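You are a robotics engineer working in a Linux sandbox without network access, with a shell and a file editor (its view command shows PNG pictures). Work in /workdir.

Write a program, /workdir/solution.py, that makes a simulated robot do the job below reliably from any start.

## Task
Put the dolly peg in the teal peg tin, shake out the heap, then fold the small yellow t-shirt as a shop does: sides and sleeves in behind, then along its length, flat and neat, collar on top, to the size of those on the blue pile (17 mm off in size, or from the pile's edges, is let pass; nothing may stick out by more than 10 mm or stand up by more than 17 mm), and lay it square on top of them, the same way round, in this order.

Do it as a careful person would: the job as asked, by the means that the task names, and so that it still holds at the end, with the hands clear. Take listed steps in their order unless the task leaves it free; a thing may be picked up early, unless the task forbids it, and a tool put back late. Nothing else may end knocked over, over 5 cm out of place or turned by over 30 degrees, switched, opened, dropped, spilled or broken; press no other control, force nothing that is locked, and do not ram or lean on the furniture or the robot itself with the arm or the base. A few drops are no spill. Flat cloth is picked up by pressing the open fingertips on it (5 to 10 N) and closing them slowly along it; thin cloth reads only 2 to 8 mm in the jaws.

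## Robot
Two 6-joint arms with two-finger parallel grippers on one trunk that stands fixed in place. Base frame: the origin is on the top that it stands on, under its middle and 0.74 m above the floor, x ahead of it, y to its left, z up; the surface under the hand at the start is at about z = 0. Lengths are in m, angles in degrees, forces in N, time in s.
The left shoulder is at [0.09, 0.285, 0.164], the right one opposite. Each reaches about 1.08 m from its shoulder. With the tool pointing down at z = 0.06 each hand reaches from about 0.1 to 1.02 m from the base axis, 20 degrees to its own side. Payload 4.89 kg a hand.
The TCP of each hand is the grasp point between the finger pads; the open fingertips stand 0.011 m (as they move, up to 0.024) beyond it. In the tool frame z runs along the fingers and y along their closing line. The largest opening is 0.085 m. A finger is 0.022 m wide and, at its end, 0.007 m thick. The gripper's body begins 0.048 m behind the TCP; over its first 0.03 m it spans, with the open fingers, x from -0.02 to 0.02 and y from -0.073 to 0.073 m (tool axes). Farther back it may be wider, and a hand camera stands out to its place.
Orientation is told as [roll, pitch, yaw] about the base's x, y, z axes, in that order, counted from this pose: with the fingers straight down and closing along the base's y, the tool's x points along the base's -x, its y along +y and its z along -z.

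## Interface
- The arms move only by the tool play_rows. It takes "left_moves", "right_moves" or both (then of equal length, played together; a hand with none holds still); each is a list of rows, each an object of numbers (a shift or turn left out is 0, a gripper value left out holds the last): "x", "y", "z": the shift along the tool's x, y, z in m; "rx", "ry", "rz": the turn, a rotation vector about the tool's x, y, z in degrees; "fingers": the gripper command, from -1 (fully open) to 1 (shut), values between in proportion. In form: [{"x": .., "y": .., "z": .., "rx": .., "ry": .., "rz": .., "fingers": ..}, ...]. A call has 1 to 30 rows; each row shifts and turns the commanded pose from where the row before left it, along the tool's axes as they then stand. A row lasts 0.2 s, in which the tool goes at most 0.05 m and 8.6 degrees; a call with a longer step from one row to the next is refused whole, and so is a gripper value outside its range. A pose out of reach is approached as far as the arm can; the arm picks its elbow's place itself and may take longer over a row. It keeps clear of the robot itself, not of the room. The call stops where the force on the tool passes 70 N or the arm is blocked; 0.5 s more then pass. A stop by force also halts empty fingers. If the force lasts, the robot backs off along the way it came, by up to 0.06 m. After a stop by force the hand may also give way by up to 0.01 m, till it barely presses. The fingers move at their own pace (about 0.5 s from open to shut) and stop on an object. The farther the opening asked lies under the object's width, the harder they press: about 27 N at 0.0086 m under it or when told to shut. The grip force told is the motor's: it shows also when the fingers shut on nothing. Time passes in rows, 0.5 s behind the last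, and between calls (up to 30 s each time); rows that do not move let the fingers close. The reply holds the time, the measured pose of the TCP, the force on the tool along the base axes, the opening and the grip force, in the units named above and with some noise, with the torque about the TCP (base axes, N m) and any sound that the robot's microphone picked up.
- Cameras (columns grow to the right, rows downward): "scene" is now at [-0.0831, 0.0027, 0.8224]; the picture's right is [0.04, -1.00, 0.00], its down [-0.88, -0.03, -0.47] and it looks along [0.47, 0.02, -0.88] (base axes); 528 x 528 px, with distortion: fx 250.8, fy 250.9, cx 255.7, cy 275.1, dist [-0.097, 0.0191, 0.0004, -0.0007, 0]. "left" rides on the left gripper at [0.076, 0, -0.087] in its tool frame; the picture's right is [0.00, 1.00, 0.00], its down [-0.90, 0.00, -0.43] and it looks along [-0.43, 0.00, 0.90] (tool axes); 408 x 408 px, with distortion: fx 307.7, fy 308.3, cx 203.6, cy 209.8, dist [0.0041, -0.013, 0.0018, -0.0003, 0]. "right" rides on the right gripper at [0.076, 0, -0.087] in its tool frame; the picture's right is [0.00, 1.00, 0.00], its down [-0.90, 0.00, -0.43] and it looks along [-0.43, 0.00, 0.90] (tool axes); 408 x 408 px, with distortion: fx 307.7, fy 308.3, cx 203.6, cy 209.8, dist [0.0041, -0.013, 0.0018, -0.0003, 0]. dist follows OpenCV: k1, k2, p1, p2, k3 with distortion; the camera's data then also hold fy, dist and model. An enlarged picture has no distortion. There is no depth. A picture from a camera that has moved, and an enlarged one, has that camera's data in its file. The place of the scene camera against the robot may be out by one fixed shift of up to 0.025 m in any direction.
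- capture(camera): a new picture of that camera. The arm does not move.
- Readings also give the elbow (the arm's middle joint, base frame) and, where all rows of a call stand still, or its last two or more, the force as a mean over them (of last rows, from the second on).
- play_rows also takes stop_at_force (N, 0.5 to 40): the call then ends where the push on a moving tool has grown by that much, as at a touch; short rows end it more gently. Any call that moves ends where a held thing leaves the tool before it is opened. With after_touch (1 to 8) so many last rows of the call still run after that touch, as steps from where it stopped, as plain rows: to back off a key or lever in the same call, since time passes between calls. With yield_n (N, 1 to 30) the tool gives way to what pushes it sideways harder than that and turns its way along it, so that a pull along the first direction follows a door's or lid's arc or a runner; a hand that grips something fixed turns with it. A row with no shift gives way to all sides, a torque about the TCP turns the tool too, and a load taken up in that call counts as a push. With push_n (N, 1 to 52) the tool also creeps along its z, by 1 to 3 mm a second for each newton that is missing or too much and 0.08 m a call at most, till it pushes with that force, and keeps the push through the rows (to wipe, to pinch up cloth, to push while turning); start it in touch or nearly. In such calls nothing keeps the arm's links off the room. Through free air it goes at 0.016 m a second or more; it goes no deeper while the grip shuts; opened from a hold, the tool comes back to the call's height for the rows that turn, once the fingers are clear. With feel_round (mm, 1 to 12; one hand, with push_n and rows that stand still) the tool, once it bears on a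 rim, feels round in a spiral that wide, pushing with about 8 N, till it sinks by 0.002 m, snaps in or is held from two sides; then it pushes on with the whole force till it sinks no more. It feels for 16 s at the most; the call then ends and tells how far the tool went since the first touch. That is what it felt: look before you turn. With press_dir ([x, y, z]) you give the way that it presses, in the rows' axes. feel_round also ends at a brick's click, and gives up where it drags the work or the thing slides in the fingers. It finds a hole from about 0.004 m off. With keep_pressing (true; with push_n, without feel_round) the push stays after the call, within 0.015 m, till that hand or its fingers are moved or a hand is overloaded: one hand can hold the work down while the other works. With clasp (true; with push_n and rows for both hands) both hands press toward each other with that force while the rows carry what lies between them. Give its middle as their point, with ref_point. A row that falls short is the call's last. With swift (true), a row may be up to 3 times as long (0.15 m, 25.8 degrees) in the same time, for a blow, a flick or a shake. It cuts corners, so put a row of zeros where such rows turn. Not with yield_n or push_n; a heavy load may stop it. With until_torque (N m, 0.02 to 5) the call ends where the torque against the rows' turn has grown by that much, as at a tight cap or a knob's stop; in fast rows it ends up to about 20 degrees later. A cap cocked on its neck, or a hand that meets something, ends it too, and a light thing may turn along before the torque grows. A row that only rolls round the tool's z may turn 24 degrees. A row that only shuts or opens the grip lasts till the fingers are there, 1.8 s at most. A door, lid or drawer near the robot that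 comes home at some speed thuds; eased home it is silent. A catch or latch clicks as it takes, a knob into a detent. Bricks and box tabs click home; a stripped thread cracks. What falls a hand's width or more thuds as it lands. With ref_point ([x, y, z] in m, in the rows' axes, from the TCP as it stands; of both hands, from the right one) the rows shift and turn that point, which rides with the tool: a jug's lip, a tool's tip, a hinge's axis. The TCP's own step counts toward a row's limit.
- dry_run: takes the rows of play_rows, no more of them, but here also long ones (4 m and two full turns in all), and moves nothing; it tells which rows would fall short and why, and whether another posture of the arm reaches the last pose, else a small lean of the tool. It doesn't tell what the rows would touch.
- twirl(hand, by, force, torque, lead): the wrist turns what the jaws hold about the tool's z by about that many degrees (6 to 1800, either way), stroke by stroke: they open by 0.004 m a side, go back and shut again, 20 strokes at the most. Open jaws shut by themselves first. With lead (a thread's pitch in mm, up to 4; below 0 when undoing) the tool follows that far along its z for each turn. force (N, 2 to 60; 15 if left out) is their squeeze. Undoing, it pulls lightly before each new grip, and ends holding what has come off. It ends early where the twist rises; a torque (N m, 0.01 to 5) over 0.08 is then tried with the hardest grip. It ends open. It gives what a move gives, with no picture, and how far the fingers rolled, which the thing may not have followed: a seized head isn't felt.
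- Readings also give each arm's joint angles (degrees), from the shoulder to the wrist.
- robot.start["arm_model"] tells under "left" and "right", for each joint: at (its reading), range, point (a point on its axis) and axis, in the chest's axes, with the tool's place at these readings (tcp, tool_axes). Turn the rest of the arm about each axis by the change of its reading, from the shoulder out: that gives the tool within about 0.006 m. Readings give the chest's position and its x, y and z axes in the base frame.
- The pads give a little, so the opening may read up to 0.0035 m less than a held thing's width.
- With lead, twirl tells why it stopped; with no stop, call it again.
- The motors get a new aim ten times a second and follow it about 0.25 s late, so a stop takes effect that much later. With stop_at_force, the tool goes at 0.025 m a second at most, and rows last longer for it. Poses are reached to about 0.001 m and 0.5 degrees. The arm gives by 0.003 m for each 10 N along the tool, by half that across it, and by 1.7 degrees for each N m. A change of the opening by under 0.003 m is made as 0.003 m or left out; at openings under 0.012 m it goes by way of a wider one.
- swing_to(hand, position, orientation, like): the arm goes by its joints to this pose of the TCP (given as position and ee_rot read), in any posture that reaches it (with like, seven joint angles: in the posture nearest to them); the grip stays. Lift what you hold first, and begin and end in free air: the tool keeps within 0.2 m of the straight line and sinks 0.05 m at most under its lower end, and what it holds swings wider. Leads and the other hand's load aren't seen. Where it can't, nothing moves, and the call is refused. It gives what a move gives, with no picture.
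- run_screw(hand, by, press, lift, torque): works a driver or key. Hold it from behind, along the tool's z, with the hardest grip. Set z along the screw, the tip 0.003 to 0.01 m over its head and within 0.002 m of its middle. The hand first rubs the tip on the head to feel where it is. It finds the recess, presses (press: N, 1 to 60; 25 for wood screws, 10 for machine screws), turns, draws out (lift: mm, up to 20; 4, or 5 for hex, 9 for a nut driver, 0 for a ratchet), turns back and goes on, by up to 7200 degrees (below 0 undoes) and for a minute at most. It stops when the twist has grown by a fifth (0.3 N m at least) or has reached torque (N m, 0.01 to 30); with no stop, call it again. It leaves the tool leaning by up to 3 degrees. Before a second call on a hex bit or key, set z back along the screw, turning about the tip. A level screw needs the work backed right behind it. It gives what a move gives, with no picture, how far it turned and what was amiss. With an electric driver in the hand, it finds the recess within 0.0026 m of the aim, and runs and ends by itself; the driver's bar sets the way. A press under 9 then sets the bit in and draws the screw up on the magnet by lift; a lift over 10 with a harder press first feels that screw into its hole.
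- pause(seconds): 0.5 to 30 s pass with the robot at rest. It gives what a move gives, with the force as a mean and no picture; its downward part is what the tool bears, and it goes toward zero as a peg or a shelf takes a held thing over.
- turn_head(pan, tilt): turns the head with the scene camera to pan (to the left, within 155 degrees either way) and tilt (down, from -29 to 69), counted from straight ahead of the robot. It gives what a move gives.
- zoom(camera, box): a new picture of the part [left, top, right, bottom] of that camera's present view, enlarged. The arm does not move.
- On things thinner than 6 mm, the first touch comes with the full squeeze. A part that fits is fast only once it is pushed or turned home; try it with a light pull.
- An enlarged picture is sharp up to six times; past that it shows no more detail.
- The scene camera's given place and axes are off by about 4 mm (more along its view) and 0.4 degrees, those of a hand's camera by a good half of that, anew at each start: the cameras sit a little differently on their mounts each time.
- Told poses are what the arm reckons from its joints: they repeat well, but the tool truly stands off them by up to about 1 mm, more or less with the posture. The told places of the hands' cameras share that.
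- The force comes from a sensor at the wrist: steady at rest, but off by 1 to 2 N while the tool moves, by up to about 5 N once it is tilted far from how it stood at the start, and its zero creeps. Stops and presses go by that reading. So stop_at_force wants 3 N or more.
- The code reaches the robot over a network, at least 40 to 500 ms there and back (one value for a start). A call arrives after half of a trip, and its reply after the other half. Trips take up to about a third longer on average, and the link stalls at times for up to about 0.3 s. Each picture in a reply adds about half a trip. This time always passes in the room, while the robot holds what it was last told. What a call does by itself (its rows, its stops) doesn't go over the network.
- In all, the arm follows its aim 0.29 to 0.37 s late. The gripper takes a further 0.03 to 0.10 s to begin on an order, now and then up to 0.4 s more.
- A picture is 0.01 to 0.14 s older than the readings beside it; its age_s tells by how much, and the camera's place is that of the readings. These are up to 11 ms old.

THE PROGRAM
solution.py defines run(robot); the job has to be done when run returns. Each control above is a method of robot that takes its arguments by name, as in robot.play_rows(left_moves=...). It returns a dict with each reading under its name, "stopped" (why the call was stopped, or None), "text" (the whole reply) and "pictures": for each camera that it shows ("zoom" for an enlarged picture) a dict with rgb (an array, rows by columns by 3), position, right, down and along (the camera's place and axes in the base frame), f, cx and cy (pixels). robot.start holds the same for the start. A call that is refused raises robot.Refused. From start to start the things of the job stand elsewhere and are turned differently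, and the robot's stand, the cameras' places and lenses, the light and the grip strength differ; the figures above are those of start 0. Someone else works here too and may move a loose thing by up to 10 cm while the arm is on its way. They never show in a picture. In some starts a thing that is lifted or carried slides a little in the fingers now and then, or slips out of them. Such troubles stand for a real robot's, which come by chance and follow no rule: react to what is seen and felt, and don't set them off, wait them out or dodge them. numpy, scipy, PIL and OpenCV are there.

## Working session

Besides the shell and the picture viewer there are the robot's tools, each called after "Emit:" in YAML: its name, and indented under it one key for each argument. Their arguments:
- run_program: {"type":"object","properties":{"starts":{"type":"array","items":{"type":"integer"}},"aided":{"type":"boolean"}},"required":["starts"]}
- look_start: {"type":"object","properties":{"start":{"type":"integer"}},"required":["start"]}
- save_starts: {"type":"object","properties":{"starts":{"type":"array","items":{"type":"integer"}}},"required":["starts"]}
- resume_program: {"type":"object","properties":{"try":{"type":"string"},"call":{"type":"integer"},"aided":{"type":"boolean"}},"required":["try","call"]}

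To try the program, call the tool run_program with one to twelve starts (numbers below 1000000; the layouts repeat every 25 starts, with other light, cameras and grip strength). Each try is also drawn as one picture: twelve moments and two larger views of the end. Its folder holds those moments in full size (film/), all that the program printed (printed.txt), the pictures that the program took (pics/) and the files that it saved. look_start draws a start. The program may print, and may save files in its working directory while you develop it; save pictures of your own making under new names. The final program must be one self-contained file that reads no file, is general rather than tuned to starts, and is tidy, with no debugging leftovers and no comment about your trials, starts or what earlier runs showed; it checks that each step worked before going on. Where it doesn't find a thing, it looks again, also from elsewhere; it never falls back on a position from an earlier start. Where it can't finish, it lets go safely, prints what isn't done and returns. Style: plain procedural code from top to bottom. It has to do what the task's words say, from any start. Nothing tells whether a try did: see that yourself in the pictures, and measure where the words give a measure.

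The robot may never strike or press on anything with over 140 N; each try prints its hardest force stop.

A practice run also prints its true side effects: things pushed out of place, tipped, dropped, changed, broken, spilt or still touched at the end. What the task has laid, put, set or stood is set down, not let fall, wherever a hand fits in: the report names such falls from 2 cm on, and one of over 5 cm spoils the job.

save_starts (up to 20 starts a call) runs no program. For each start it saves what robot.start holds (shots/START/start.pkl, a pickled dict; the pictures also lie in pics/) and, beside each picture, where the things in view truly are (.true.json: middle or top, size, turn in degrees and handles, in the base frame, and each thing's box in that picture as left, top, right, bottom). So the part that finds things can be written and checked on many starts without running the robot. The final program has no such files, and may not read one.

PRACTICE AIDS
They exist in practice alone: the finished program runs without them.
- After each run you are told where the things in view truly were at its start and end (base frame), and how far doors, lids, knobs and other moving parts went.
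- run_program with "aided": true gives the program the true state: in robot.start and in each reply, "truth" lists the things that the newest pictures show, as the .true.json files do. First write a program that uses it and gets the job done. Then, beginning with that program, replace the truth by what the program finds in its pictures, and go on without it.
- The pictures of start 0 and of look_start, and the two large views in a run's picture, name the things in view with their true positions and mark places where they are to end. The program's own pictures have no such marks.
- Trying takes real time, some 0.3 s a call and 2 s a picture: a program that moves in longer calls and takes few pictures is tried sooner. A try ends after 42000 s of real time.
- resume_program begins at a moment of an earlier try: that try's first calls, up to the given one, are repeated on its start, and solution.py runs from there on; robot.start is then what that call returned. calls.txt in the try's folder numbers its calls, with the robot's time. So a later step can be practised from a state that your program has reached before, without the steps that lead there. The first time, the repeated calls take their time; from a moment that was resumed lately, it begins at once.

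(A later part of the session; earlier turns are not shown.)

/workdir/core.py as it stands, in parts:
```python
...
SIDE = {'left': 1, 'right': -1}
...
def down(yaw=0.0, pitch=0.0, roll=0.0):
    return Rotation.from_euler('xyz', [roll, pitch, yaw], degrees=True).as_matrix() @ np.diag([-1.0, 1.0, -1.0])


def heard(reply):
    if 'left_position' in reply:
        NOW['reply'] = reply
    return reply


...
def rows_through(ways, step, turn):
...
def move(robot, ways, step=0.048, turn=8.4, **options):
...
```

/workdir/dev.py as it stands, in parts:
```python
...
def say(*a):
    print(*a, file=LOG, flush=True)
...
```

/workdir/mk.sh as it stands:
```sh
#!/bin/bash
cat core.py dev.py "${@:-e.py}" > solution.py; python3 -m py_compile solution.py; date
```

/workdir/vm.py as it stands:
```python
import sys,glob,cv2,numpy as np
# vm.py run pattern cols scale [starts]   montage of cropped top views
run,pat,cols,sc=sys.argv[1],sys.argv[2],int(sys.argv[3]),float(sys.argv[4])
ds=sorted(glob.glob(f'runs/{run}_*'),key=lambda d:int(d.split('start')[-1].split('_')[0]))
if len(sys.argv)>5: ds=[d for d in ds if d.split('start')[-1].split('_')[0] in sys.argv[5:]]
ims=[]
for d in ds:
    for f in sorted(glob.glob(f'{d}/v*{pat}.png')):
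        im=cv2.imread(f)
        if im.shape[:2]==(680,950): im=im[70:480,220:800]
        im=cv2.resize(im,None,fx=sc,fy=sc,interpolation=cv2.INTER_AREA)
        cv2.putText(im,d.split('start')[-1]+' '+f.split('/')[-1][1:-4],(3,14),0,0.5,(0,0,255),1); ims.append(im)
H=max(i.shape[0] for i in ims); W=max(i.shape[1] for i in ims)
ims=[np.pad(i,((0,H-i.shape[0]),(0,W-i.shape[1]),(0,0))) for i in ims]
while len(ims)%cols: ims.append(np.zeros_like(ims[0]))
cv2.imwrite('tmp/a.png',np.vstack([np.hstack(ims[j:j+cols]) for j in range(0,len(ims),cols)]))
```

Emit:
run_program:
  starts: [0,1,2,3,4,5,6,7,8,9,10,11]
  aided: true

```text
start 0: the program ran to its end; ended at 44 s after 20 calls; force stops 1, the hardest at 90 N; side effects: none; picture: runs/008_start0/film.png
truly, at the start (base frame, m): dolly peg middle [0.024, -0.074, 0.008], turned 3.0 degrees; tin top [0.031, -0.22, 0.004], turned -91.0 degrees; small yellow t-shirt middle [0.165, 0.209, 0.033], its own corners (two of the hem, then the upper outer ends) [[0.097, 0.209, 0.001], [0.156, 0.211, 0.001], [0.199, 0.11, 0.001], [0.11, 0.287, 0.001]], the middle of its top edge [0.254, 0.203, 0.008], 19% lying open; ironing basket middle [0.435, 0.408, 0.023], turned -1.0 degrees; folded blue t-shirt middle [0.211, -0.188, 0.031], turned -87.0 degrees; folded blue t-shirt middle [0.222, -0.183, 0.01], turned -90.0 degrees
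truly, at the end (base frame, m): dolly peg middle [0.024, -0.074, 0.008], turned 3.0 degrees; tin top [0.031, -0.22, 0.004], turned -91.0 degrees; small yellow t-shirt middle [0.519, -0.058, 0.022], its own corners (two of the hem, then the upper outer ends) [[0.578, 0.046, 0.002], [0.497, 0.031, 0.016], [0.447, -0.183, 0.004], [0.524, 0.015, 0.001]], the middle of its top edge [0.47, -0.145, 0.002], 25% lying open; ironing basket middle [0.435, 0.408, 0.023], turned -1.0 degrees

start 1: the program ran to its end; ended at 56 s after 22 calls; force stops 1, the hardest at 70 N; side effects: none; picture: runs/008_start1/film.png
truly, at the start (base frame, m): dolly peg middle [0.028, -0.093, 0.008], turned 12.0 degrees; tin top [0.023, -0.232, 0.004], turned -80.0 degrees; small yellow t-shirt middle [0.165, 0.209, 0.033], its own corners (two of the hem, then the upper outer ends) [[0.097, 0.209, 0.001], [0.156, 0.211, 0.001], [0.199, 0.11, 0.001], [0.11, 0.287, 0.001]], the middle of its top edge [0.254, 0.203, 0.008], 19% lying open; ironing basket middle [0.509, 0.389, 0.023], turned -11.0 degrees
truly, at the end (base frame, m): dolly peg middle [0.028, -0.093, 0.008], turned 12.0 degrees; tin top [0.023, -0.232, 0.004], turned -80.0 degrees; small yellow t-shirt middle [0.523, -0.172, 0.034], its own corners (two of the hem, then the upper outer ends) [[0.5, -0.124, 0.019], [0.539, -0.127, 0.001], [0.586, -0.153, 0.008], [0.581, -0.108, 0.001]], the middle of its top edge [0.552, -0.184, 0.026], 16% lying open

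start 2: the program ran to its end; ended at 49 s after 20 calls; force stops 1, the hardest at 74 N; side effects: none; picture: runs/008_start2/film.png
truly, at the start (base frame, m): dolly peg middle [0.031, -0.093, 0.008], turned -26.0 degrees; tin top [0.007, -0.216, 0.004], turned -88.0 degrees; small yellow t-shirt middle [0.155, 0.191, 0.033], its own corners (two of the hem, then the upper outer ends) [[0.223, 0.191, 0.001], [0.164, 0.189, 0.001], [0.121, 0.29, 0.001], [0.21, 0.113, 0.001]], the middle of its top edge [0.066, 0.197, 0.008], 19% lying open; ironing basket middle [0.484, 0.385, 0.023], turned -13.0 degrees; folded blue t-shirt middle [0.216, -0.197, 0.031], turned -93.0 degrees; folded blue t-shirt middle [0.226, -0.196, 0.01], turned -95.0 degrees
truly, at the end (base frame, m): dolly peg middle [0.031, -0.093, 0.008], turned -26.0 degrees; tin top [0.007, -0.216, 0.004], turned -88.0 degrees; small yellow t-shirt middle [0.547, -0.087, 0.028], its own corners (two of the hem, then the upper outer ends) [[0.558, -0.113, 0.002], [0.592, -0.029, 0.001], [0.513, -0.099, 0.001], [0.535, -0.104, 0.012]], the middle of its top edge [0.526, -0.097, 0.029], 19% lying open; ironing basket middle [0.484, 0.385, 0.023], turned -13.0 degrees

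start 3: the program ran to its end; ended at 56 s after 22 calls; force stops 0; side effects: none; picture: runs/008_start3/film.png
truly, at the start (base frame, m): dolly peg middle [0.027, -0.102, 0.008], turned 1.0 degrees; tin top [0.022, -0.228, 0.004], turned -83.0 degrees; small yellow t-shirt middle [0.155, 0.191, 0.033], its own corners (two of the hem, then the upper outer ends) [[0.223, 0.191, 0.001], [0.164, 0.189, 0.001], [0.121, 0.29, 0.001], [0.21, 0.113, 0.001]], the middle of its top edge [0.066, 0.197, 0.008], 19% lying open; ironing basket middle [0.466, 0.421, 0.023], turned 1.0 degrees
truly, at the end (base frame, m): dolly peg middle [0.027, -0.102, 0.008], turned 1.0 degrees; tin top [0.022, -0.228, 0.004], turned -83.0 degrees; small yellow t-shirt middle [0.582, -0.182, 0.019], its own corners (two of the hem, then the upper outer ends) [[0.509, -0.045, 0.002], [0.585, -0.082, 0.002], [0.583, -0.129, 0.025], [0.503, -0.142, 0.042]], the middle of its top edge [0.704, -0.185, 0.021], 27% lying open; ironing basket middle [0.466, 0.421, 0.023], turned 1.0 degrees

start 4: the program ran to its end; ended at 50 s after 20 calls; force stops 0; side effects: none; picture: runs/008_start4/film.png
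truly, at the start (base frame, m): dolly peg middle [0.031, -0.103, 0.008], turned -40.0 degrees; tin top [0.012, -0.235, 0.004], turned -90.0 degrees; small yellow t-shirt middle [0.165, 0.209, 0.033], its own corners (two of the hem, then the upper outer ends) [[0.097, 0.209, 0.001], [0.156, 0.211, 0.001], [0.199, 0.11, 0.001], [0.11, 0.287, 0.001]], the middle of its top edge [0.254, 0.203, 0.008], 19% lying open; ironing basket middle [0.464, 0.404, 0.023], turned 2.0 degrees
truly, at the end (base frame, m): dolly peg middle [0.031, -0.103, 0.008], turned -40.0 degrees; tin top [0.012, -0.235, 0.004], turned -90.0 degrees; small yellow t-shirt middle [0.565, -0.231, 0.023], its own corners (two of the hem, then the upper outer ends) [[0.561, -0.238, 0.037], [0.656, -0.186, 0.002], [0.679, -0.205, 0.01], [0.582, -0.163, 0.033]], the middle of its top edge [0.646, -0.208, 0.055], 21% lying open; ironing basket middle [0.464, 0.404, 0.023], turned 2.0 degrees

start 5: the program ran to its end; ended at 53 s after 22 calls; force stops 2, the hardest at 93 N; side effects: none; picture: runs/008_start5/film.png
truly, at the start (base frame, m): dolly peg middle [0.01, -0.095, 0.008], turned -20.0 degrees; tin top [0.003, -0.218, 0.004], turned -98.0 degrees; small yellow t-shirt middle [0.165, 0.209, 0.033], its own corners (two of the hem, then the upper outer ends) [[0.097, 0.209, 0.001], [0.156, 0.211, 0.001], [0.199, 0.11, 0.001], [0.11, 0.287, 0.001]], the middle of its top edge [0.254, 0.203, 0.008], 19% lying open; ironing basket middle [0.537, 0.415, 0.023], turned 10.0 degrees; folded blue t-shirt middle [0.225, -0.229, 0.031], turned -88.0 degrees; folded blue t-shirt middle [0.235, -0.225, 0.01], turned -91.0 degrees
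truly, at the end (base frame, m): dolly peg middle [0.01, -0.095, 0.008], turned -20.0 degrees; tin top [0.003, -0.218, 0.004], turned -98.0 degrees; small yellow t-shirt middle [0.708, -0.078, -0.04], its own corners (two of the hem, then the upper outer ends) [[0.725, -0.198, -0.201], [0.717, -0.076, -0.227], [0.705, -0.042, 0.001], [0.668, -0.108, 0.001]], the middle of its top edge [0.63, 0.042, 0.024], 22% lying open; folded blue t-shirt middle [0.225, -0.229, 0.031], turned -88.0 degrees; folded blue t-shirt middle [0.235, -0.225, 0.01], turned -91.0 degrees

start 6: the program ran to its end; ended at 42 s after 20 calls; force stops 2, the hardest at 87 N; side effects: none; picture: runs/008_start6/film.png
truly, at the start (base frame, m): dolly peg middle [0.034, -0.078, 0.008], turned -6.0 degrees; tin top [0.005, -0.207, 0.004], turned -97.0 degrees; small yellow t-shirt middle [0.155, 0.191, 0.033], its own corners (two of the hem, then the upper outer ends) [[0.223, 0.191, 0.001], [0.164, 0.189, 0.001], [0.121, 0.29, 0.001], [0.21, 0.113, 0.001]], the middle of its top edge [0.066, 0.197, 0.008], 19% lying open; ironing basket middle [0.491, 0.396, 0.023], turned -5.0 degrees; folded blue t-shirt middle [0.221, -0.206, 0.031], turned -89.0 degrees
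truly, at the end (base frame, m): dolly peg middle [0.034, -0.078, 0.008], turned -6.0 degrees; tin top [0.005, -0.207, 0.004], turned -97.0 degrees; small yellow t-shirt middle [0.618, -0.115, 0.024], its own corners (two of the hem, then the upper outer ends) [[0.661, 0.015, 0.002], [0.618, -0.16, 0.002], [0.684, -0.188, 0.003], [0.549, 0.032, 0.003]], the middle of its top edge [0.657, -0.14, 0.005], 26% lying open; folded blue t-shirt middle [0.221, -0.206, 0.031], turned -89.0 degrees; folded blue t-shirt middle [0.231, -0.202, 0.01], turned -91.0 degrees

start 7: the program ran to its end; ended at 63 s after 22 calls; force stops 0; side effects: none; picture: runs/008_start7/film.png
truly, at the start (base frame, m): dolly peg middle [0.014, -0.091, 0.008], turned -9.0 degrees; tin top [0.021, -0.218, 0.004], turned -89.0 degrees; small yellow t-shirt middle [0.155, 0.191, 0.033], its own corners (two of the hem, then the upper outer ends) [[0.223, 0.191, 0.001], [0.164, 0.189, 0.001], [0.121, 0.29, 0.001], [0.21, 0.113, 0.001]], the middle of its top edge [0.066, 0.197, 0.008], 19% lying open; ironing basket middle [0.51, 0.43, 0.023], turned -4.0 degrees; folded blue t-shirt middle [0.222, -0.212, 0.031], turned -86.0 degrees; folded blue t-shirt middle [0.234, -0.205, 0.01], turned -88.0 degrees
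truly, at the end (base frame, m): dolly peg middle [0.014, -0.091, 0.008], turned -9.0 degrees; tin top [0.021, -0.218, 0.004], turned -89.0 degrees; small yellow t-shirt middle [0.626, -0.214, 0.007], its own corners (two of the hem, then the upper outer ends) [[0.749, -0.287, -0.031], [0.758, -0.181, -0.13], [0.686, -0.106, 0.003], [0.503, -0.242, 0.003]], the middle of its top edge [0.549, -0.239, 0.002], 32% lying open; ironing basket middle [0.51, 0.43, 0.023], turned -4.0 degrees

start 8: the program ran to its end; ended at 42 s after 20 calls; force stops 2, the hardest at 90 N; side effects: none; picture: runs/008_start8/film.png
truly, at the start (base frame, m): dolly peg middle [0.016, -0.097, 0.008], turned -32.0 degrees; tin top [0.015, -0.228, 0.004], turned -108.0 degrees; small yellow t-shirt middle [0.155, 0.191, 0.033], its own corners (two of the hem, then the upper outer ends) [[0.223, 0.191, 0.001], [0.164, 0.189, 0.001], [0.121, 0.29, 0.001], [0.21, 0.113, 0.001]], the middle of its top edge [0.066, 0.197, 0.008], 19% lying open; ironing basket middle [0.474, 0.381, 0.023], turned -13.0 degrees; folded blue t-shirt middle [0.221, -0.219, 0.031], turned -92.0 degrees; folded blue t-shirt middle [0.232, -0.218, 0.01], turned -94.0 degrees
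truly, at the end (base frame, m): dolly peg middle [0.016, -0.097, 0.008], turned -32.0 degrees; tin top [0.015, -0.228, 0.004], turned -108.0 degrees; small yellow t-shirt middle [0.581, -0.104, 0.022], its own corners (two of the hem, then the upper outer ends) [[0.588, -0.143, 0.001], [0.753, -0.053, -0.021], [0.569, -0.056, 0.001], [0.542, -0.144, 0.02]], the middle of its top edge [0.589, -0.115, 0.016], 28% lying open

start 9: the program ran to its end; ended at 59 s after 22 calls; force stops 0; side effects: none; picture: runs/008_start9/film.png
truly, at the start (base frame, m): dolly peg middle [0.018, -0.101, 0.008], turned -33.0 degrees; tin top [0.006, -0.23, 0.004], turned -81.0 degrees; small yellow t-shirt middle [0.165, 0.209, 0.033], its own corners (two of the hem, then the upper outer ends) [[0.097, 0.209, 0.001], [0.156, 0.211, 0.001], [0.199, 0.11, 0.001], [0.11, 0.287, 0.001]], the middle of its top edge [0.254, 0.203, 0.008], 19% lying open; ironing basket middle [0.475, 0.408, 0.023], turned -9.0 degrees; folded blue t-shirt middle [0.222, -0.18, 0.031], turned -86.0 degrees; folded blue t-shirt middle [0.234, -0.174, 0.01], turned -89.0 degrees
truly, at the end (base frame, m): dolly peg middle [0.018, -0.101, 0.008], turned -33.0 degrees; tin top [0.006, -0.23, 0.004], turned -81.0 degrees; small yellow t-shirt middle [0.598, -0.245, 0.02], its own corners (two of the hem, then the upper outer ends) [[0.573, -0.228, 0.033], [0.461, -0.26, 0.009], [0.588, -0.149, 0.002], [0.652, -0.231, 0.046]], the middle of its top edge [0.527, -0.237, 0.047], 26% lying open; ironing basket middle [0.475, 0.408, 0.023], turned -9.0 degrees

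start 10: the program ran to its end; ended at 41 s after 20 calls; force stops 2, the hardest at 83 N; side effects: none; picture: runs/008_start10/film.png
truly, at the start (base frame, m): dolly peg middle [0.035, -0.089, 0.008], turned -26.0 degrees; tin top [0.027, -0.243, 0.004], turned -89.0 degrees; small yellow t-shirt middle [0.155, 0.191, 0.033], its own corners (two of the hem, then the upper outer ends) [[0.223, 0.191, 0.001], [0.164, 0.189, 0.001], [0.121, 0.29, 0.001], [0.21, 0.113, 0.001]], the middle of its top edge [0.066, 0.197, 0.008], 19% lying open; ironing basket middle [0.488, 0.42, 0.023], turned 2.0 degrees; folded blue t-shirt middle [0.219, -0.235, 0.031], turned -88.0 degrees; folded blue t-shirt middle [0.229, -0.231, 0.01], turned -91.0 degrees
truly, at the end (base frame, m): dolly peg middle [0.035, -0.089, 0.008], turned -26.0 degrees; tin top [0.027, -0.243, 0.004], turned -89.0 degrees; small yellow t-shirt middle [0.557, -0.087, 0.032], its own corners (two of the hem, then the upper outer ends) [[0.648, -0.001, 0.002], [0.517, -0.067, 0.001], [0.53, -0.029, 0.051], [0.492, -0.127, 0.001]], the middle of its top edge [0.473, -0.121, 0.031], 20% lying open

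start 11: the program ran to its end; ended at 59 s after 22 calls; force stops 0; side effects: none; picture: runs/008_start11/film.png
truly, at the start (base frame, m): dolly peg middle [0.028, -0.091, 0.008], turned -29.0 degrees; tin top [0.032, -0.237, 0.004], turned -86.0 degrees; small yellow t-shirt middle [0.155, 0.191, 0.033], its own corners (two of the hem, then the upper outer ends) [[0.223, 0.191, 0.001], [0.164, 0.189, 0.001], [0.121, 0.29, 0.001], [0.21, 0.113, 0.001]], the middle of its top edge [0.066, 0.197, 0.008], 19% lying open; ironing basket middle [0.522, 0.419, 0.023], turned -8.0 degrees; folded blue t-shirt middle [0.223, -0.207, 0.031], turned -80.0 degrees; folded blue t-shirt middle [0.234, -0.195, 0.01], turned -83.0 degrees
truly, at the end (base frame, m): dolly peg middle [0.028, -0.091, 0.008], turned -29.0 degrees; tin top [0.032, -0.237, 0.004], turned -86.0 degrees; small yellow t-shirt middle [0.574, -0.206, 0.023], its own corners (two of the hem, then the upper outer ends) [[0.584, -0.087, 0.002], [0.644, -0.172, 0.002], [0.576, -0.165, 0.036], [0.562, -0.197, 0.026]], the middle of its top edge [0.677, -0.186, 0.003], 23% lying open; ironing basket middle [0.522, 0.419, 0.023], turned -8.0 degrees
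```

```bash
cd /workdir; python3 vm.py 008 '' 6 0.56; cut -c1-220 runs/008_start0/log.txt runs/008_start1/log.txt | grep -v TRUTH
```

```text
id 0 1798409474.4289196
variant 0 0.035 0.018
  t=9.1 l [0.1696, 0.1994, 0.0875] [0, 0, 0] w=0.0074 F=[-0.6, 0.0, 0.8] r [0.5003, -0.6, 0.3997] [0, 0, 0] w=0.0850 F=[-0.3, 0.2, 0.3] 
  t=13.5 l [0.5024, -0.1881, 0.4306] [0, 0, 0] w=0.0070 F=[-0.1, 0.1, -0.3]  left hand out of reach, approached as far as the arm can: row 17 (row 17: joint 3 at its end (1 is at the shoulder); short by 0.035 m and 0.0 d
  t=15.2 l [0.5027, -0.1209, 0.3729] [0, 0, 0] w=0.0503 F=[-0.4, -0.1, 0.6] 
  t=19.7 l [0.4998, 0.4394, 0.3988] [0, 0, 0] w=0.0850 F=[-0.1, 0.0, 0.2] r [0.4598, -0.0494, 0.5204] [0, 0, 0] w=0.0850 F=[-0.2, -0.5, 0.2] 
  t=23.0 r [0.5845, -0.2047, 0.0299] [0, 0, -60] w=0.0351 F=[-0.2, -0.1, 0.5] 
  t=25.5 r [0.5854, -0.2046, 0.0275] [0, 0, -60] w=0.0031 F=[0.9, 0.3, 5.5] 
  t=29.2 r [0.5389, 0.0532, 0.5163] [0, 0, -16] w=0.0031 F=[-0.2, -0.3, -0.2]  right hand out of reach, approached as far as the arm can: row 14 (row 14: joint 3 at its end (1 is at the shoulder); short by 0.033 m and 4.
  t=30.7 r [0.6228, -0.0036, 0.4184] [0, 0, -34] w=0.0031 F=[-0.2, 0.2, -0.4] 
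  t=33.1 l [0.4589, 0.0791, 0.52] [0, 0, 0] w=0.0850 F=[-0.6, 0.3, 0.4] 
  t=34.5 l [0.5325, 0.0399, 0.4496] [0, -2, -7] w=0.0343 F=[-10.5, 6.2, 8.4]  left hand out of reach, approached as far as the arm can: row 3 (row 3: the arm would meet the other arm; short by 0.026 m and 2.0 degrees)
  t=35.4 l [0.5328, 0.0397, 0.4485] [0, -2, -7] w=0.0347 F=[-10.4, 6.9, 9.0]  left hand out of reach, approached as far as the arm can: row 1 (row 1: the arm would meet the robot's body; short by 0.004 m and 0.0 degrees)
d 0.1097855181706585
  t=36.4 l [0.5337, 0.0342, 0.4415] [0, -2, -11] w=0.0343 F=[-11.8, 4.5, 5.4] r [0.6208, -0.0217, 0.4067] [-1, 2, -40] w=0.0031 F=[12.2, -3.7, -5.0]  left hand out of reach, approached as far as the arm can: row 1 (row 1
  t=37.4 l [0.5341, 0.0344, 0.4413] [0, -2, -11] w=0.0347 F=[-1.2, 1.5, -0.1] r [0.621, -0.0224, 0.4061] [-1, 2, -40] w=0.0031 F=[1.2, -1.9, -0.5] stopped in row 2 (left hand): the force on the tool changed by as much as
d2 0.10962157634334582
  t=39.2 l [0.4216, -0.0598, 0.3422] [2, -11, -14] w=0.0343 F=[-2.8, -0.3, 0.6] r [0.4796, -0.1417, 0.3127] [-9, 2, -49] w=0.0031 F=[2.3, -0.8, -1.1] stopped in row 7 (left hand): the force on the tool passed its limit a
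  t=44.3 l [0.4978, 0.4437, 0.3926] [0, 3, 1] w=0.0850 F=[0.0, -0.8, 0.5] r [0.4594, -0.1185, 0.549] [0, 0, 0] w=0.0846 F=[0.2, 0.0, -0.1]  stops so far: 1, the hardest at 90 N
1798410223.443582
id 1 1798409473.707804
variant 1 0.035 0.018
  t=5.0 l [0.1653, 0.227, 0.0876] [0, 0, 0] w=0.0032 F=[-0.2, 0.0, 0.1] r [0.4998, -0.5996, 0.4003] [0, 0, 0] w=0.0851 F=[0.0, 0.9, 0.4] 
  t=9.6 l [0.502, -0.1879, 0.4313] [0, 0, 0] w=0.0032 F=[0.2, 0.2, -0.9]  left hand out of reach, approached as far as the arm can: row 17 (row 17: joint 3 at its end (1 is at the shoulder); short by 0.033 m and 0.0 degr
  t=11.8 l [0.5024, -0.1205, 0.3737] [0, 0, 0] w=0.0496 F=[0.3, -0.2, -0.2] 
  t=17.5 l [0.4994, 0.4394, 0.4007] [0, 0, 0] w=0.0851 F=[0.3, -0.1, -0.6] r [0.4605, -0.0502, 0.52] [0, 0, 0] w=0.0851 F=[0.7, 0.4, 0.2] 
  t=21.4 r [0.4359, -0.1868, 0.031] [0, 0, 75] w=0.0355 F=[0.6, 1.1, 4.0] 
  t=23.7 r [0.4385, -0.186, 0.0268] [0, 0, 75] w=0.0369 F=[-2.9, 1.7, 20.4] 
  t=31.0 r [0.4403, -0.1866, 0.0295] [-1, 0, 75] w=0.0080 F=[2.6, -0.4, 21.6] 
  t=35.5 r [0.5039, 0.0759, 0.5224] [0, 0, 17] w=0.0044 F=[0.3, 0.1, -0.8]  right hand out of reach, approached as far as the arm can: row 14 (row 14: joint 3 at its end (1 is at the shoulder); short by 0.013 m and 2.0 d
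  t=37.3 r [0.6057, 0.0731, 0.4245] [0, 0, -1] w=0.0044 F=[0.5, 1.4, -0.6] 
  t=40.0 l [0.4606, 0.0798, 0.5201] [0, 0, 0] w=0.0851 F=[0.2, 0.1, -0.4] 
  t=42.4 l [0.4701, 0.0814, 0.5111] [0, 0, 1] w=0.0355 F=[-0.2, -0.2, -0.4]  left hand out of reach, approached as far as the arm can: row 1 (row 1: the arm would meet the other arm; short by 0.034 m and 2.0 degrees)
  t=43.5 l [0.4701, 0.0814, 0.5111] [0, 0, 1] w=0.0355 F=[-0.3, -0.3, -0.3]  left hand out of reach, approached as far as the arm can: row 1 (row 1: the arm would meet the other arm; short by 0.046 m and 0.0 degrees)
  t=46.8 l [0.4702, 0.0814, 0.5131] [0, 0, 1] w=0.0000 F=[-0.2, -0.4, -0.6] 
d 0.1622828087013532
  t=50.2 l [0.546, -0.0389, 0.3798] [-7, -1, 71] w=0.0000 F=[-3.4, -2.8, 0.3] r [0.6017, -0.1266, 0.3288] [-8, -9, -77] w=0.0044 F=[3.9, 3.9, -1.7] stopped in row 11 (right hand): the arm was blocked (forearm on the othe
  t=51.4 l [0.5459, -0.0384, 0.38] [-6, -1, 71] w=0.0000 F=[-1.4, -0.3, 0.1] r [0.6018, -0.1276, 0.3282] [-8, -10, -77] w=0.0044 F=[2.4, 1.4, -1.1] stopped in row 2 (left hand): the arm was blocked (hand on the other arm
d2 0.11732301564484267
  t=52.8 l [0.4827, -0.0538, 0.3525] [-8, -2, 70] w=0.0000 F=[-33.2, -8.8, 10.9] r [0.5176, -0.1516, 0.3092] [-13, -12, -82] w=0.0044 F=[33.1, 9.2, -11.5]  left hand out of reach, approached as far as the arm can: row 2 
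  t=55.0 l [0.6559, -0.0488, 0.1554] [-12, -5, 67] w=0.0847 F=[-6.0, -3.5, -3.2] r [0.7091, -0.1608, 0.1456] [-14, -14, -87] w=0.0851 F=[5.7, 5.2, -0.6] stopped in row 8 (right hand): the force on the tool passed its lim
1798410565.3571436
```

View /workdir/tmp/a.png

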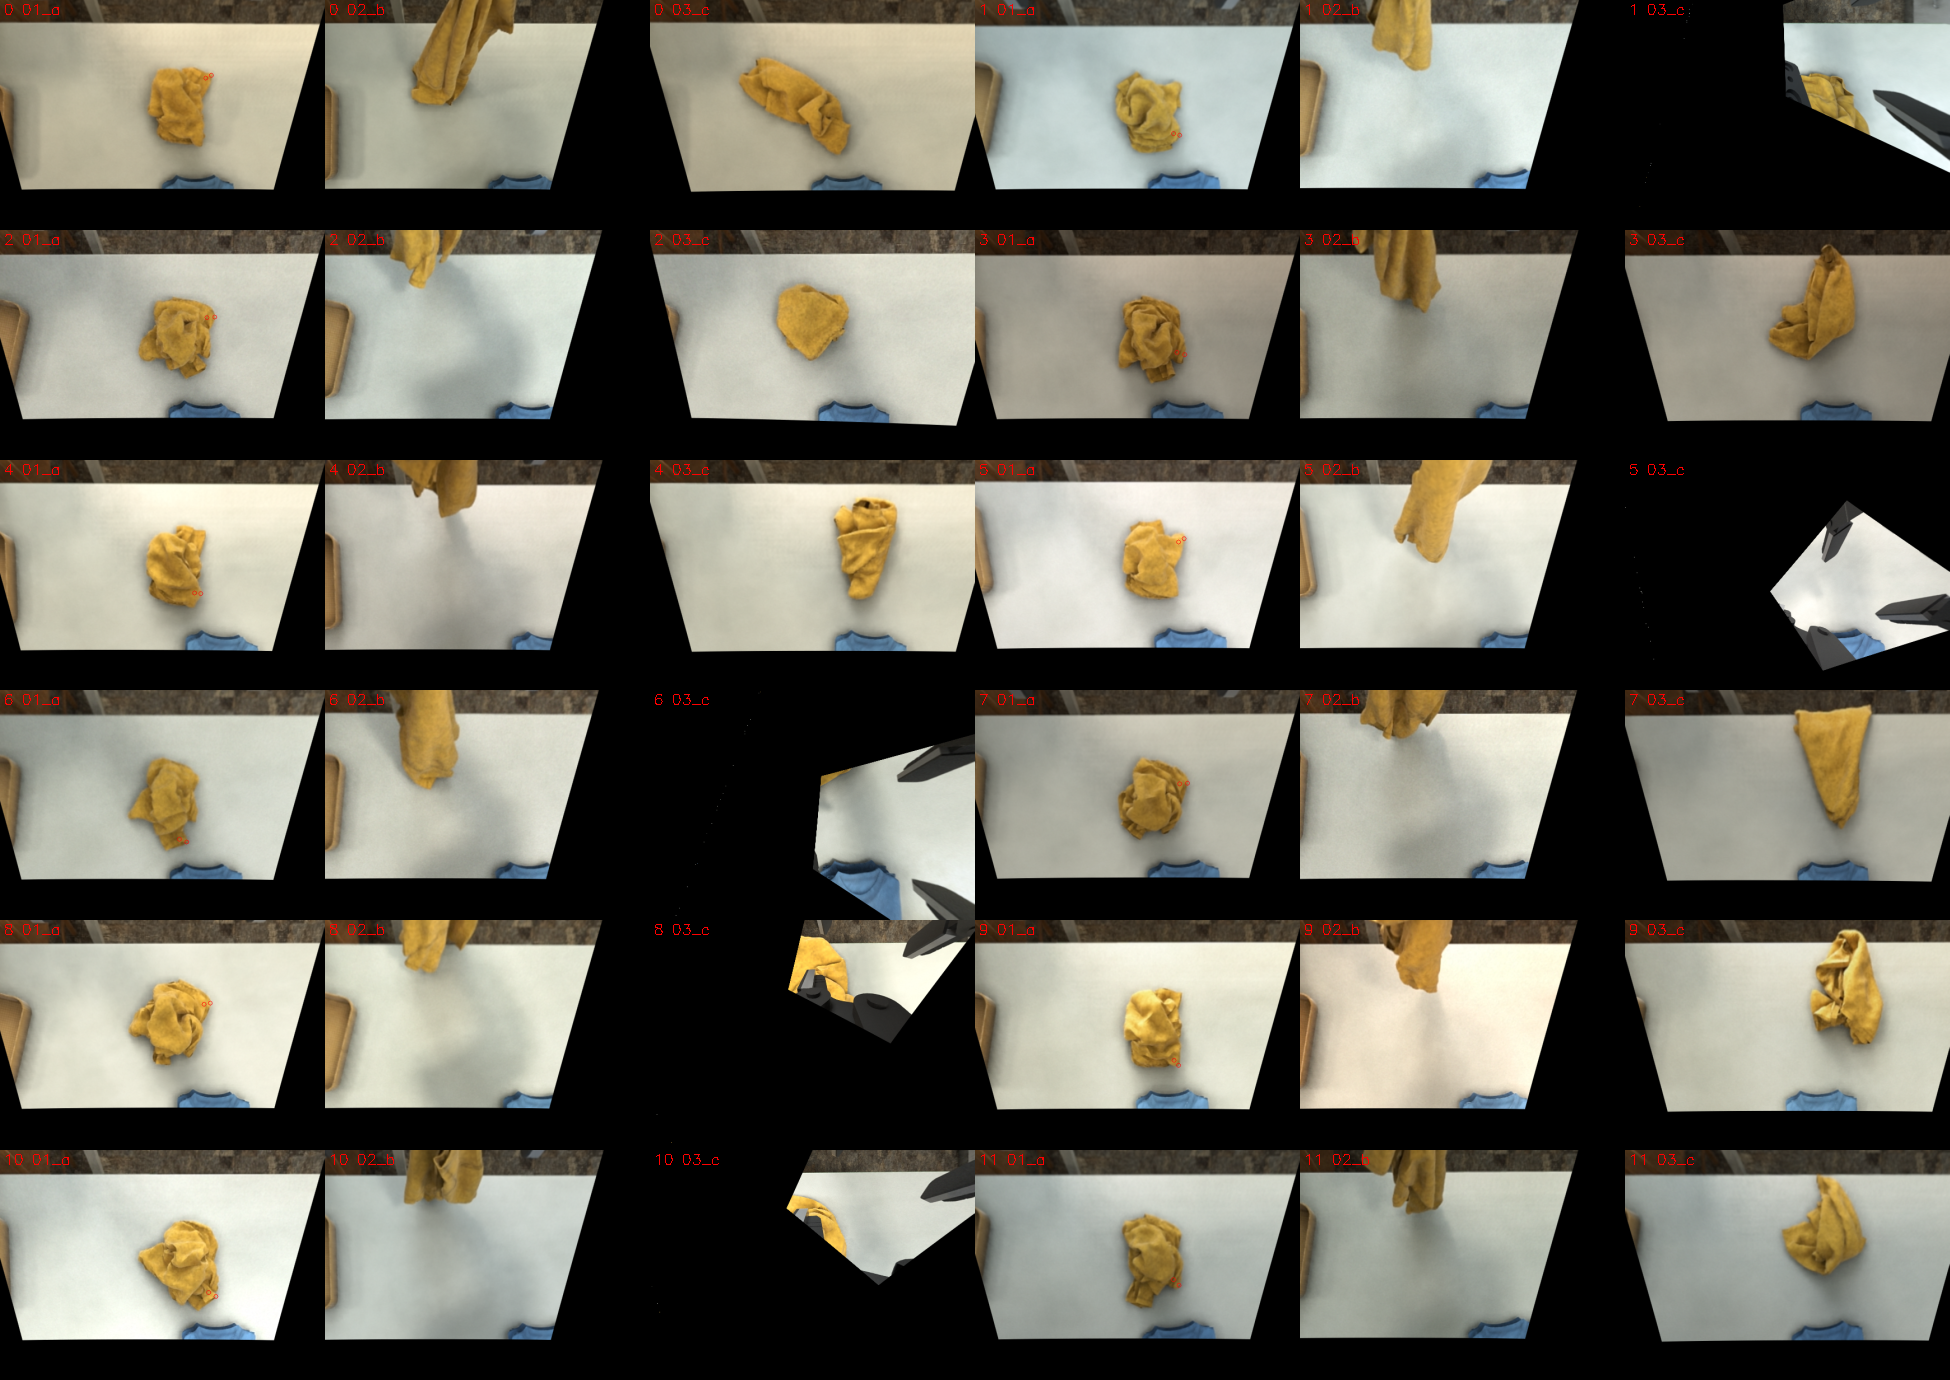

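```bash
cd /workdir
cat > e.py <<'E'
def tilt(yaw,pitch,roll):
    return Rotation.from_euler('z',yaw,degrees=True).as_matrix()@down(0,pitch,roll)
def dry(robot,ways):
    r=robot.dry_run(**{h+'_moves':v for h,v in rows_through(ways,10,170).items()})
    t=r['text']
    return '.' if 'every row' in t else 'B' if "robot's body" in t else 'O' if 'other arm' in t else 'J' if 'joint' in t else 'S' if 'itself' in t else (say(t) or '?')
def run(robot):
    heard(robot.start)
    T={t['name']:t for t in robot.start['truth']}
    move(robot,{'right':[((0.25,-0.15,0.25),down(0),0.035)],'left':[((0.4,0.3,0.3),down(0),0.035)]})
    peg=T['dolly peg']; a=peg['yaw']; say('peg',peg['centre'],a)
    for flip in (0,180):
      for off in (0,0.02):
        c=np.array(peg['centre'])+off*np.array([np.cos(np.radians(a)),np.sin(np.radians(a)),0])
        line=''
        for roll in (0,10,20):
            for pitch in (-15,0,15,25,35,45):
                R=tilt(a,pitch,roll)@np.diag([1,1,1] if flip==0 else [-1,-1,1])
                p=c+[0,0,0.016]
                mid=[((0.25,-0.15,0.25),down(90),None)] if flip else []
                line+=dry(robot,{'right':mid+[(p+[0,0,0.12],R,None),(p,R,None)]})
            line+=' '
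        say('peg flip',flip,'off',off,line)
    tin=T['tin']; a=tin['yaw']+180; say('tin',tin['top'],a)
    for flip in (0,180):
      for roll in (-20,-10,0,10,20,30):
        line=''
        for pitch in (-15,0,15,25,35,45):
            R=tilt(a,pitch,roll)@np.diag([1,1,1] if flip==0 else [-1,-1,1])
            p=np.array(tin['top'])+[0,0.01,0.026]
            line+=dry(robot,{'right':[((0.2,-0.15,0.2),R,None),(p+[0,0,0.08],R,None),(p,R,None)]})
        say('tin flip',flip,'roll',roll,line)
    if abs(peg['centre'][1]+0.074)>0.001: return
    for name,c,ang in (('pile',(0.31,-0.21,0.08),90),('pile near',(0.12,-0.21,0.08),90),('pile high',(0.12,-0.21,0.3),90),('mid y',(0.55,-0.05,0.025),90),('far y',(0.72,-0.05,0.025),90),('mid x',(0.55,-0.05,0.025),0),('mid x2',(0.55,-0.05,0.025),180),('mid d',(0.55,-0.05,0.025),45),('mid d2',(0.55,-0.05,0.025),135)):
        u=np.array([np.cos(np.radians(ang)),np.sin(np.radians(ang)),0])
        for yl,yr in ((0,0),(-90,90)):
            line=''
            for lean in (0,15,30):
                for sep in (0.1,0.13,0.16,0.2,0.26):
                    ways={}
                    for h,y in (('left',yl),('right',yr)):
                        R=Rotation.from_rotvec(np.cross([0,0,1],u)*SIDE[h]*lean,degrees=True).as_matrix()@down(y+(ang-90))
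                        p=np.array(c)+u*SIDE[h]*sep/2
                        ways[h]=[(p+u*SIDE[h]*0.08+[0.03,SIDE[h]*0.03,0.1],R,None),(p,R,None)]
                    line+=dry(robot,ways)
                line+=' '
            say(name,yl,yr,line)
E
./mk.sh
```

```text
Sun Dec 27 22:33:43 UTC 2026
```

Emit:
run_program:
  starts: [0,4,22,24]
  aided: true

```text
start 0: the program ran to its end; ended at 30 s after 415 calls; force stops 0; side effects: none; picture: runs/009_start0/film.png
truly, at the start (base frame, m): dolly peg middle [0.024, -0.074, 0.008], turned 3.0 degrees; tin top [0.031, -0.22, 0.004], turned -91.0 degrees; small yellow t-shirt middle [0.165, 0.209, 0.033], its own corners (two of the hem, then the upper outer ends) [[0.097, 0.209, 0.001], [0.156, 0.211, 0.001], [0.199, 0.11, 0.001], [0.11, 0.287, 0.001]], the middle of its top edge [0.254, 0.203, 0.008], 19% lying open; ironing basket middle [0.435, 0.408, 0.023], turned -1.0 degrees; folded blue t-shirt middle [0.211, -0.188, 0.031], turned -87.0 degrees; folded blue t-shirt middle [0.222, -0.183, 0.01], turned -90.0 degrees
truly, at the end (base frame, m): dolly peg middle [0.024, -0.074, 0.008], turned 3.0 degrees; tin top [0.031, -0.22, 0.004], turned -91.0 degrees; small yellow t-shirt middle [0.165, 0.209, 0.033], its own corners (two of the hem, then the upper outer ends) [[0.097, 0.209, 0.001], [0.156, 0.211, 0.001], [0.199, 0.11, 0.001], [0.11, 0.287, 0.001]], the middle of its top edge [0.254, 0.203, 0.008], 19% lying open; folded blue t-shirt middle [0.211, -0.188, 0.031], turned -87.0 degrees; folded blue t-shirt middle [0.222, -0.183, 0.01], turned -90.0 degrees; ironing basket middle [0.435, 0.408, 0.023], turned -1.0 degrees; teal peg tin middle [0.031, -0.22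, 0.02], turned -91.0 degrees

start 4: the program ran to its end; ended at 12 s after 145 calls; force stops 0; side effects: none; picture: runs/009_start4/film.png
truly, at the start (base frame, m): dolly peg middle [0.031, -0.103, 0.008], turned -40.0 degrees; tin top [0.012, -0.235, 0.004], turned -90.0 degrees; small yellow t-shirt middle [0.165, 0.209, 0.033], its own corners (two of the hem, then the upper outer ends) [[0.097, 0.209, 0.001], [0.156, 0.211, 0.001], [0.199, 0.11, 0.001], [0.11, 0.287, 0.001]], the middle of its top edge [0.254, 0.203, 0.008], 19% lying open; ironing basket middle [0.464, 0.404, 0.023], turned 2.0 degrees
truly, at the end (base frame, m): dolly peg middle [0.031, -0.103, 0.008], turned -40.0 degrees; tin top [0.012, -0.235, 0.004], turned -90.0 degrees; small yellow t-shirt middle [0.165, 0.209, 0.033], its own corners (two of the hem, then the upper outer ends) [[0.097, 0.209, 0.001], [0.156, 0.211, 0.001], [0.199, 0.11, 0.001], [0.11, 0.287, 0.001]], the middle of its top edge [0.254, 0.203, 0.008], 19% lying open; folded blue t-shirt middle [0.219, -0.237, 0.031], turned -95.0 degrees; folded blue t-shirt middle [0.229, -0.239, 0.01], turned -97.0 degrees; ironing basket middle [0.464, 0.404, 0.023], turned 2.0 degrees; teal peg tin middle [0.012, -0.235, 0.02], turned -90.0 degrees

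start 22: the program ran to its end; ended at 39 s after 145 calls; force stops 0; side effects: none; picture: runs/009_start22/film.png
truly, at the start (base frame, m): dolly peg middle [0.005, -0.084, 0.008], turned -13.0 degrees; tin top [0.016, -0.212, 0.004], turned -78.0 degrees; small yellow t-shirt middle [0.165, 0.209, 0.033], its own corners (two of the hem, then the upper outer ends) [[0.097, 0.209, 0.001], [0.156, 0.211, 0.001], [0.199, 0.11, 0.001], [0.11, 0.287, 0.001]], the middle of its top edge [0.254, 0.203, 0.008], 19% lying open; ironing basket middle [0.521, 0.396, 0.023], turned 0.0 degrees
truly, at the end (base frame, m): dolly peg middle [0.005, -0.084, 0.008], turned -13.0 degrees; tin top [0.016, -0.212, 0.004], turned -78.0 degrees; small yellow t-shirt middle [0.165, 0.209, 0.033], its own corners (two of the hem, then the upper outer ends) [[0.097, 0.209, 0.001], [0.156, 0.211, 0.001], [0.199, 0.11, 0.001], [0.11, 0.287, 0.001]], the middle of its top edge [0.254, 0.203, 0.008], 19% lying open; folded blue t-shirt middle [0.226, -0.244, 0.031], turned -82.0 degrees; folded blue t-shirt middle [0.237, -0.233, 0.01], turned -84.0 degrees; ironing basket middle [0.521, 0.396, 0.023], turned 0.0 degrees; teal peg tin middle [0.016, -0.212, 0.02], turned -78.0 degrees

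start 24: the program ran to its end; ended at 13 s after 145 calls; force stops 0; side effects: none; picture: runs/009_start24/film.png
truly, at the start (base frame, m): dolly peg middle [0.013, -0.09, 0.008], turned -20.0 degrees; tin top [0.007, -0.255, 0.004], turned -79.0 degrees; small yellow t-shirt middle [0.165, 0.209, 0.033], its own corners (two of the hem, then the upper outer ends) [[0.097, 0.209, 0.001], [0.156, 0.211, 0.001], [0.199, 0.11, 0.001], [0.11, 0.287, 0.001]], the middle of its top edge [0.254, 0.203, 0.008], 19% lying open; ironing basket middle [0.429, 0.415, 0.023], turned -7.0 degrees
truly, at the end (base frame, m): dolly peg middle [0.013, -0.09, 0.008], turned -20.0 degrees; tin top [0.007, -0.255, 0.004], turned -79.0 degrees; small yellow t-shirt middle [0.165, 0.209, 0.033], its own corners (two of the hem, then the upper outer ends) [[0.097, 0.209, 0.001], [0.156, 0.211, 0.001], [0.199, 0.11, 0.001], [0.11, 0.287, 0.001]], the middle of its top edge [0.254, 0.203, 0.008], 19% lying open; folded blue t-shirt middle [0.225, -0.205, 0.031], turned -92.0 degrees; folded blue t-shirt middle [0.235, -0.204, 0.01], turned -95.0 degrees; ironing basket middle [0.429, 0.415, 0.023], turned -7.0 degrees; teal peg tin middle [0.007, -0.255, 0.02], turned -79.0 degrees
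```

```bash
cd /workdir; paste <(head -19 runs/009_start0/log.txt| tail -18 | cut -c1-50) <(tail -18 runs/009_start4/log.txt | sed 's/.*off [0-9.]*//; s/.*roll [-0-9]*//') <(tail -18 runs/009_start22/log.txt| sed 's/.*off [0-9.]*//; s/.*roll [-0-9]*//') <(tail -18 runs/009_start24/log.txt| sed 's/.*off [0-9.]*//; s/.*roll [-0-9]*//'); tail -n +20 runs/009_start0/log.txt | cut -c1-200
```

```text
peg [0.024, -0.074, 0.008] 3.0	peg [0.031, -0.103, 0.008] -40.0	peg [0.005, -0.084, 0.008] -13.0	peg [0.013, -0.09, 0.008] -20.0
peg flip 0 off 0 BBBBBB BBBBBB BBBBBB 	 ...BBB ..BBBB .BBBBB 	 BBBBBB BBBBBB BBBBBB 	 BB.... B..BBB .BBBBB 
peg flip 0 off 0.02 BBBBBB B.BBBB BBBBBB 	 ...BBB ..BBBB .BBBBB 	 BB.... B..... .BBBBB 	 ...... ...BBB .BBBBB 
peg flip 180 off 0 BBBBBB BBBBBB BBBBBB 	 ...BBB ..BBBB .BBBBB 	 BBBBBB BBBBBB BBBBBB 	 BB.... B..BBB .BBBBB 
peg flip 180 off 0.02 BBBBBB B.BBBB BBBBBB 	 ...BBB ..BBBB .BBBBB 	 BB.... B..... .BBBBB 	 ...... ...BBB .BBBBB 
tin [0.031, -0.22, 0.004] 89.0	tin [0.012, -0.235, 0.004] 90.0	tin [0.016, -0.212, 0.004] 102.0	tin [0.007, -0.255, 0.004] 101.0
tin flip 0 roll -20 BB..BB	 BB...B	 BB...B	 BB...B
tin flip 0 roll -10 BB...B	 BB...B	 BB...B	 BB...B
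tin flip 0 roll 0 BB....	 BB...B	 BB..BB	 BB...B
tin flip 0 roll 10 BB....	 BB....	 BB...B	 BB....
tin flip 0 roll 20 BB....	 BB....	 B.....	 BB....
tin flip 0 roll 30 BB....	 BBB...	 B.....	 BBB...
tin flip 180 roll -20 BB..BB	 BJJJJB	 BB...B	 BB...B
tin flip 180 roll -10 BB...B	 BB...B	 BB...B	 BB...B
tin flip 180 roll 0 BB....	 BB...B	 BB..BB	 BB...B
tin flip 180 roll 10 BB....	 BB....	 BB...B	 BB....
tin flip 180 roll 20 BB....	 BB....	 B.....	 BB....
tin flip 180 roll 30 BB....	 BB....	 B.....	 BBB...
pile 0 0 ..... ..... ..... 
pile -90 90 ..... ..... ..... 
pile near 0 0 BBBBB BBBBB BBBBB 
pile near -90 90 BBBBB BBBBB BBBBB 
pile high 0 0 BBBBB BBBBB BBBBB 
right hand would fall short: row 1, 2 (row 1: the arm can't take that pose from this posture; short by 0.13 m and 43.0 degrees; no clear posture reaches the last pose from here; it does with the tool 
right hand would fall short: row 1, 2 (row 1: the arm can't take that pose from this posture; short by 0.167 m and 49.0 degrees; no clear posture reaches the last pose from here; it does with the tool
pile high -90 90 BBBBB BBBBB ?BB?B 
mid y 0 0 ..... ..... ..... 
mid y -90 90 ..... ..... ..... 
far y 0 0 ..... ..... ..... 
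far y -90 90 ..... ..... ..... 
mid x 0 0 OOO.. ....J .JJJJ 
mid x -90 90 JJJJJ JJJJJ JJJJJ 
mid x2 0 0 OOO.. ..... ...OJ 
mid x2 -90 90 OOO.. ..... ...JJ 
mid d 0 0 ..... ..... ..... 
mid d -90 90 ..... ..... ..... 
mid d2 0 0 ..... ..... ..... 
mid d2 -90 90 ..... ..... ..... 
```

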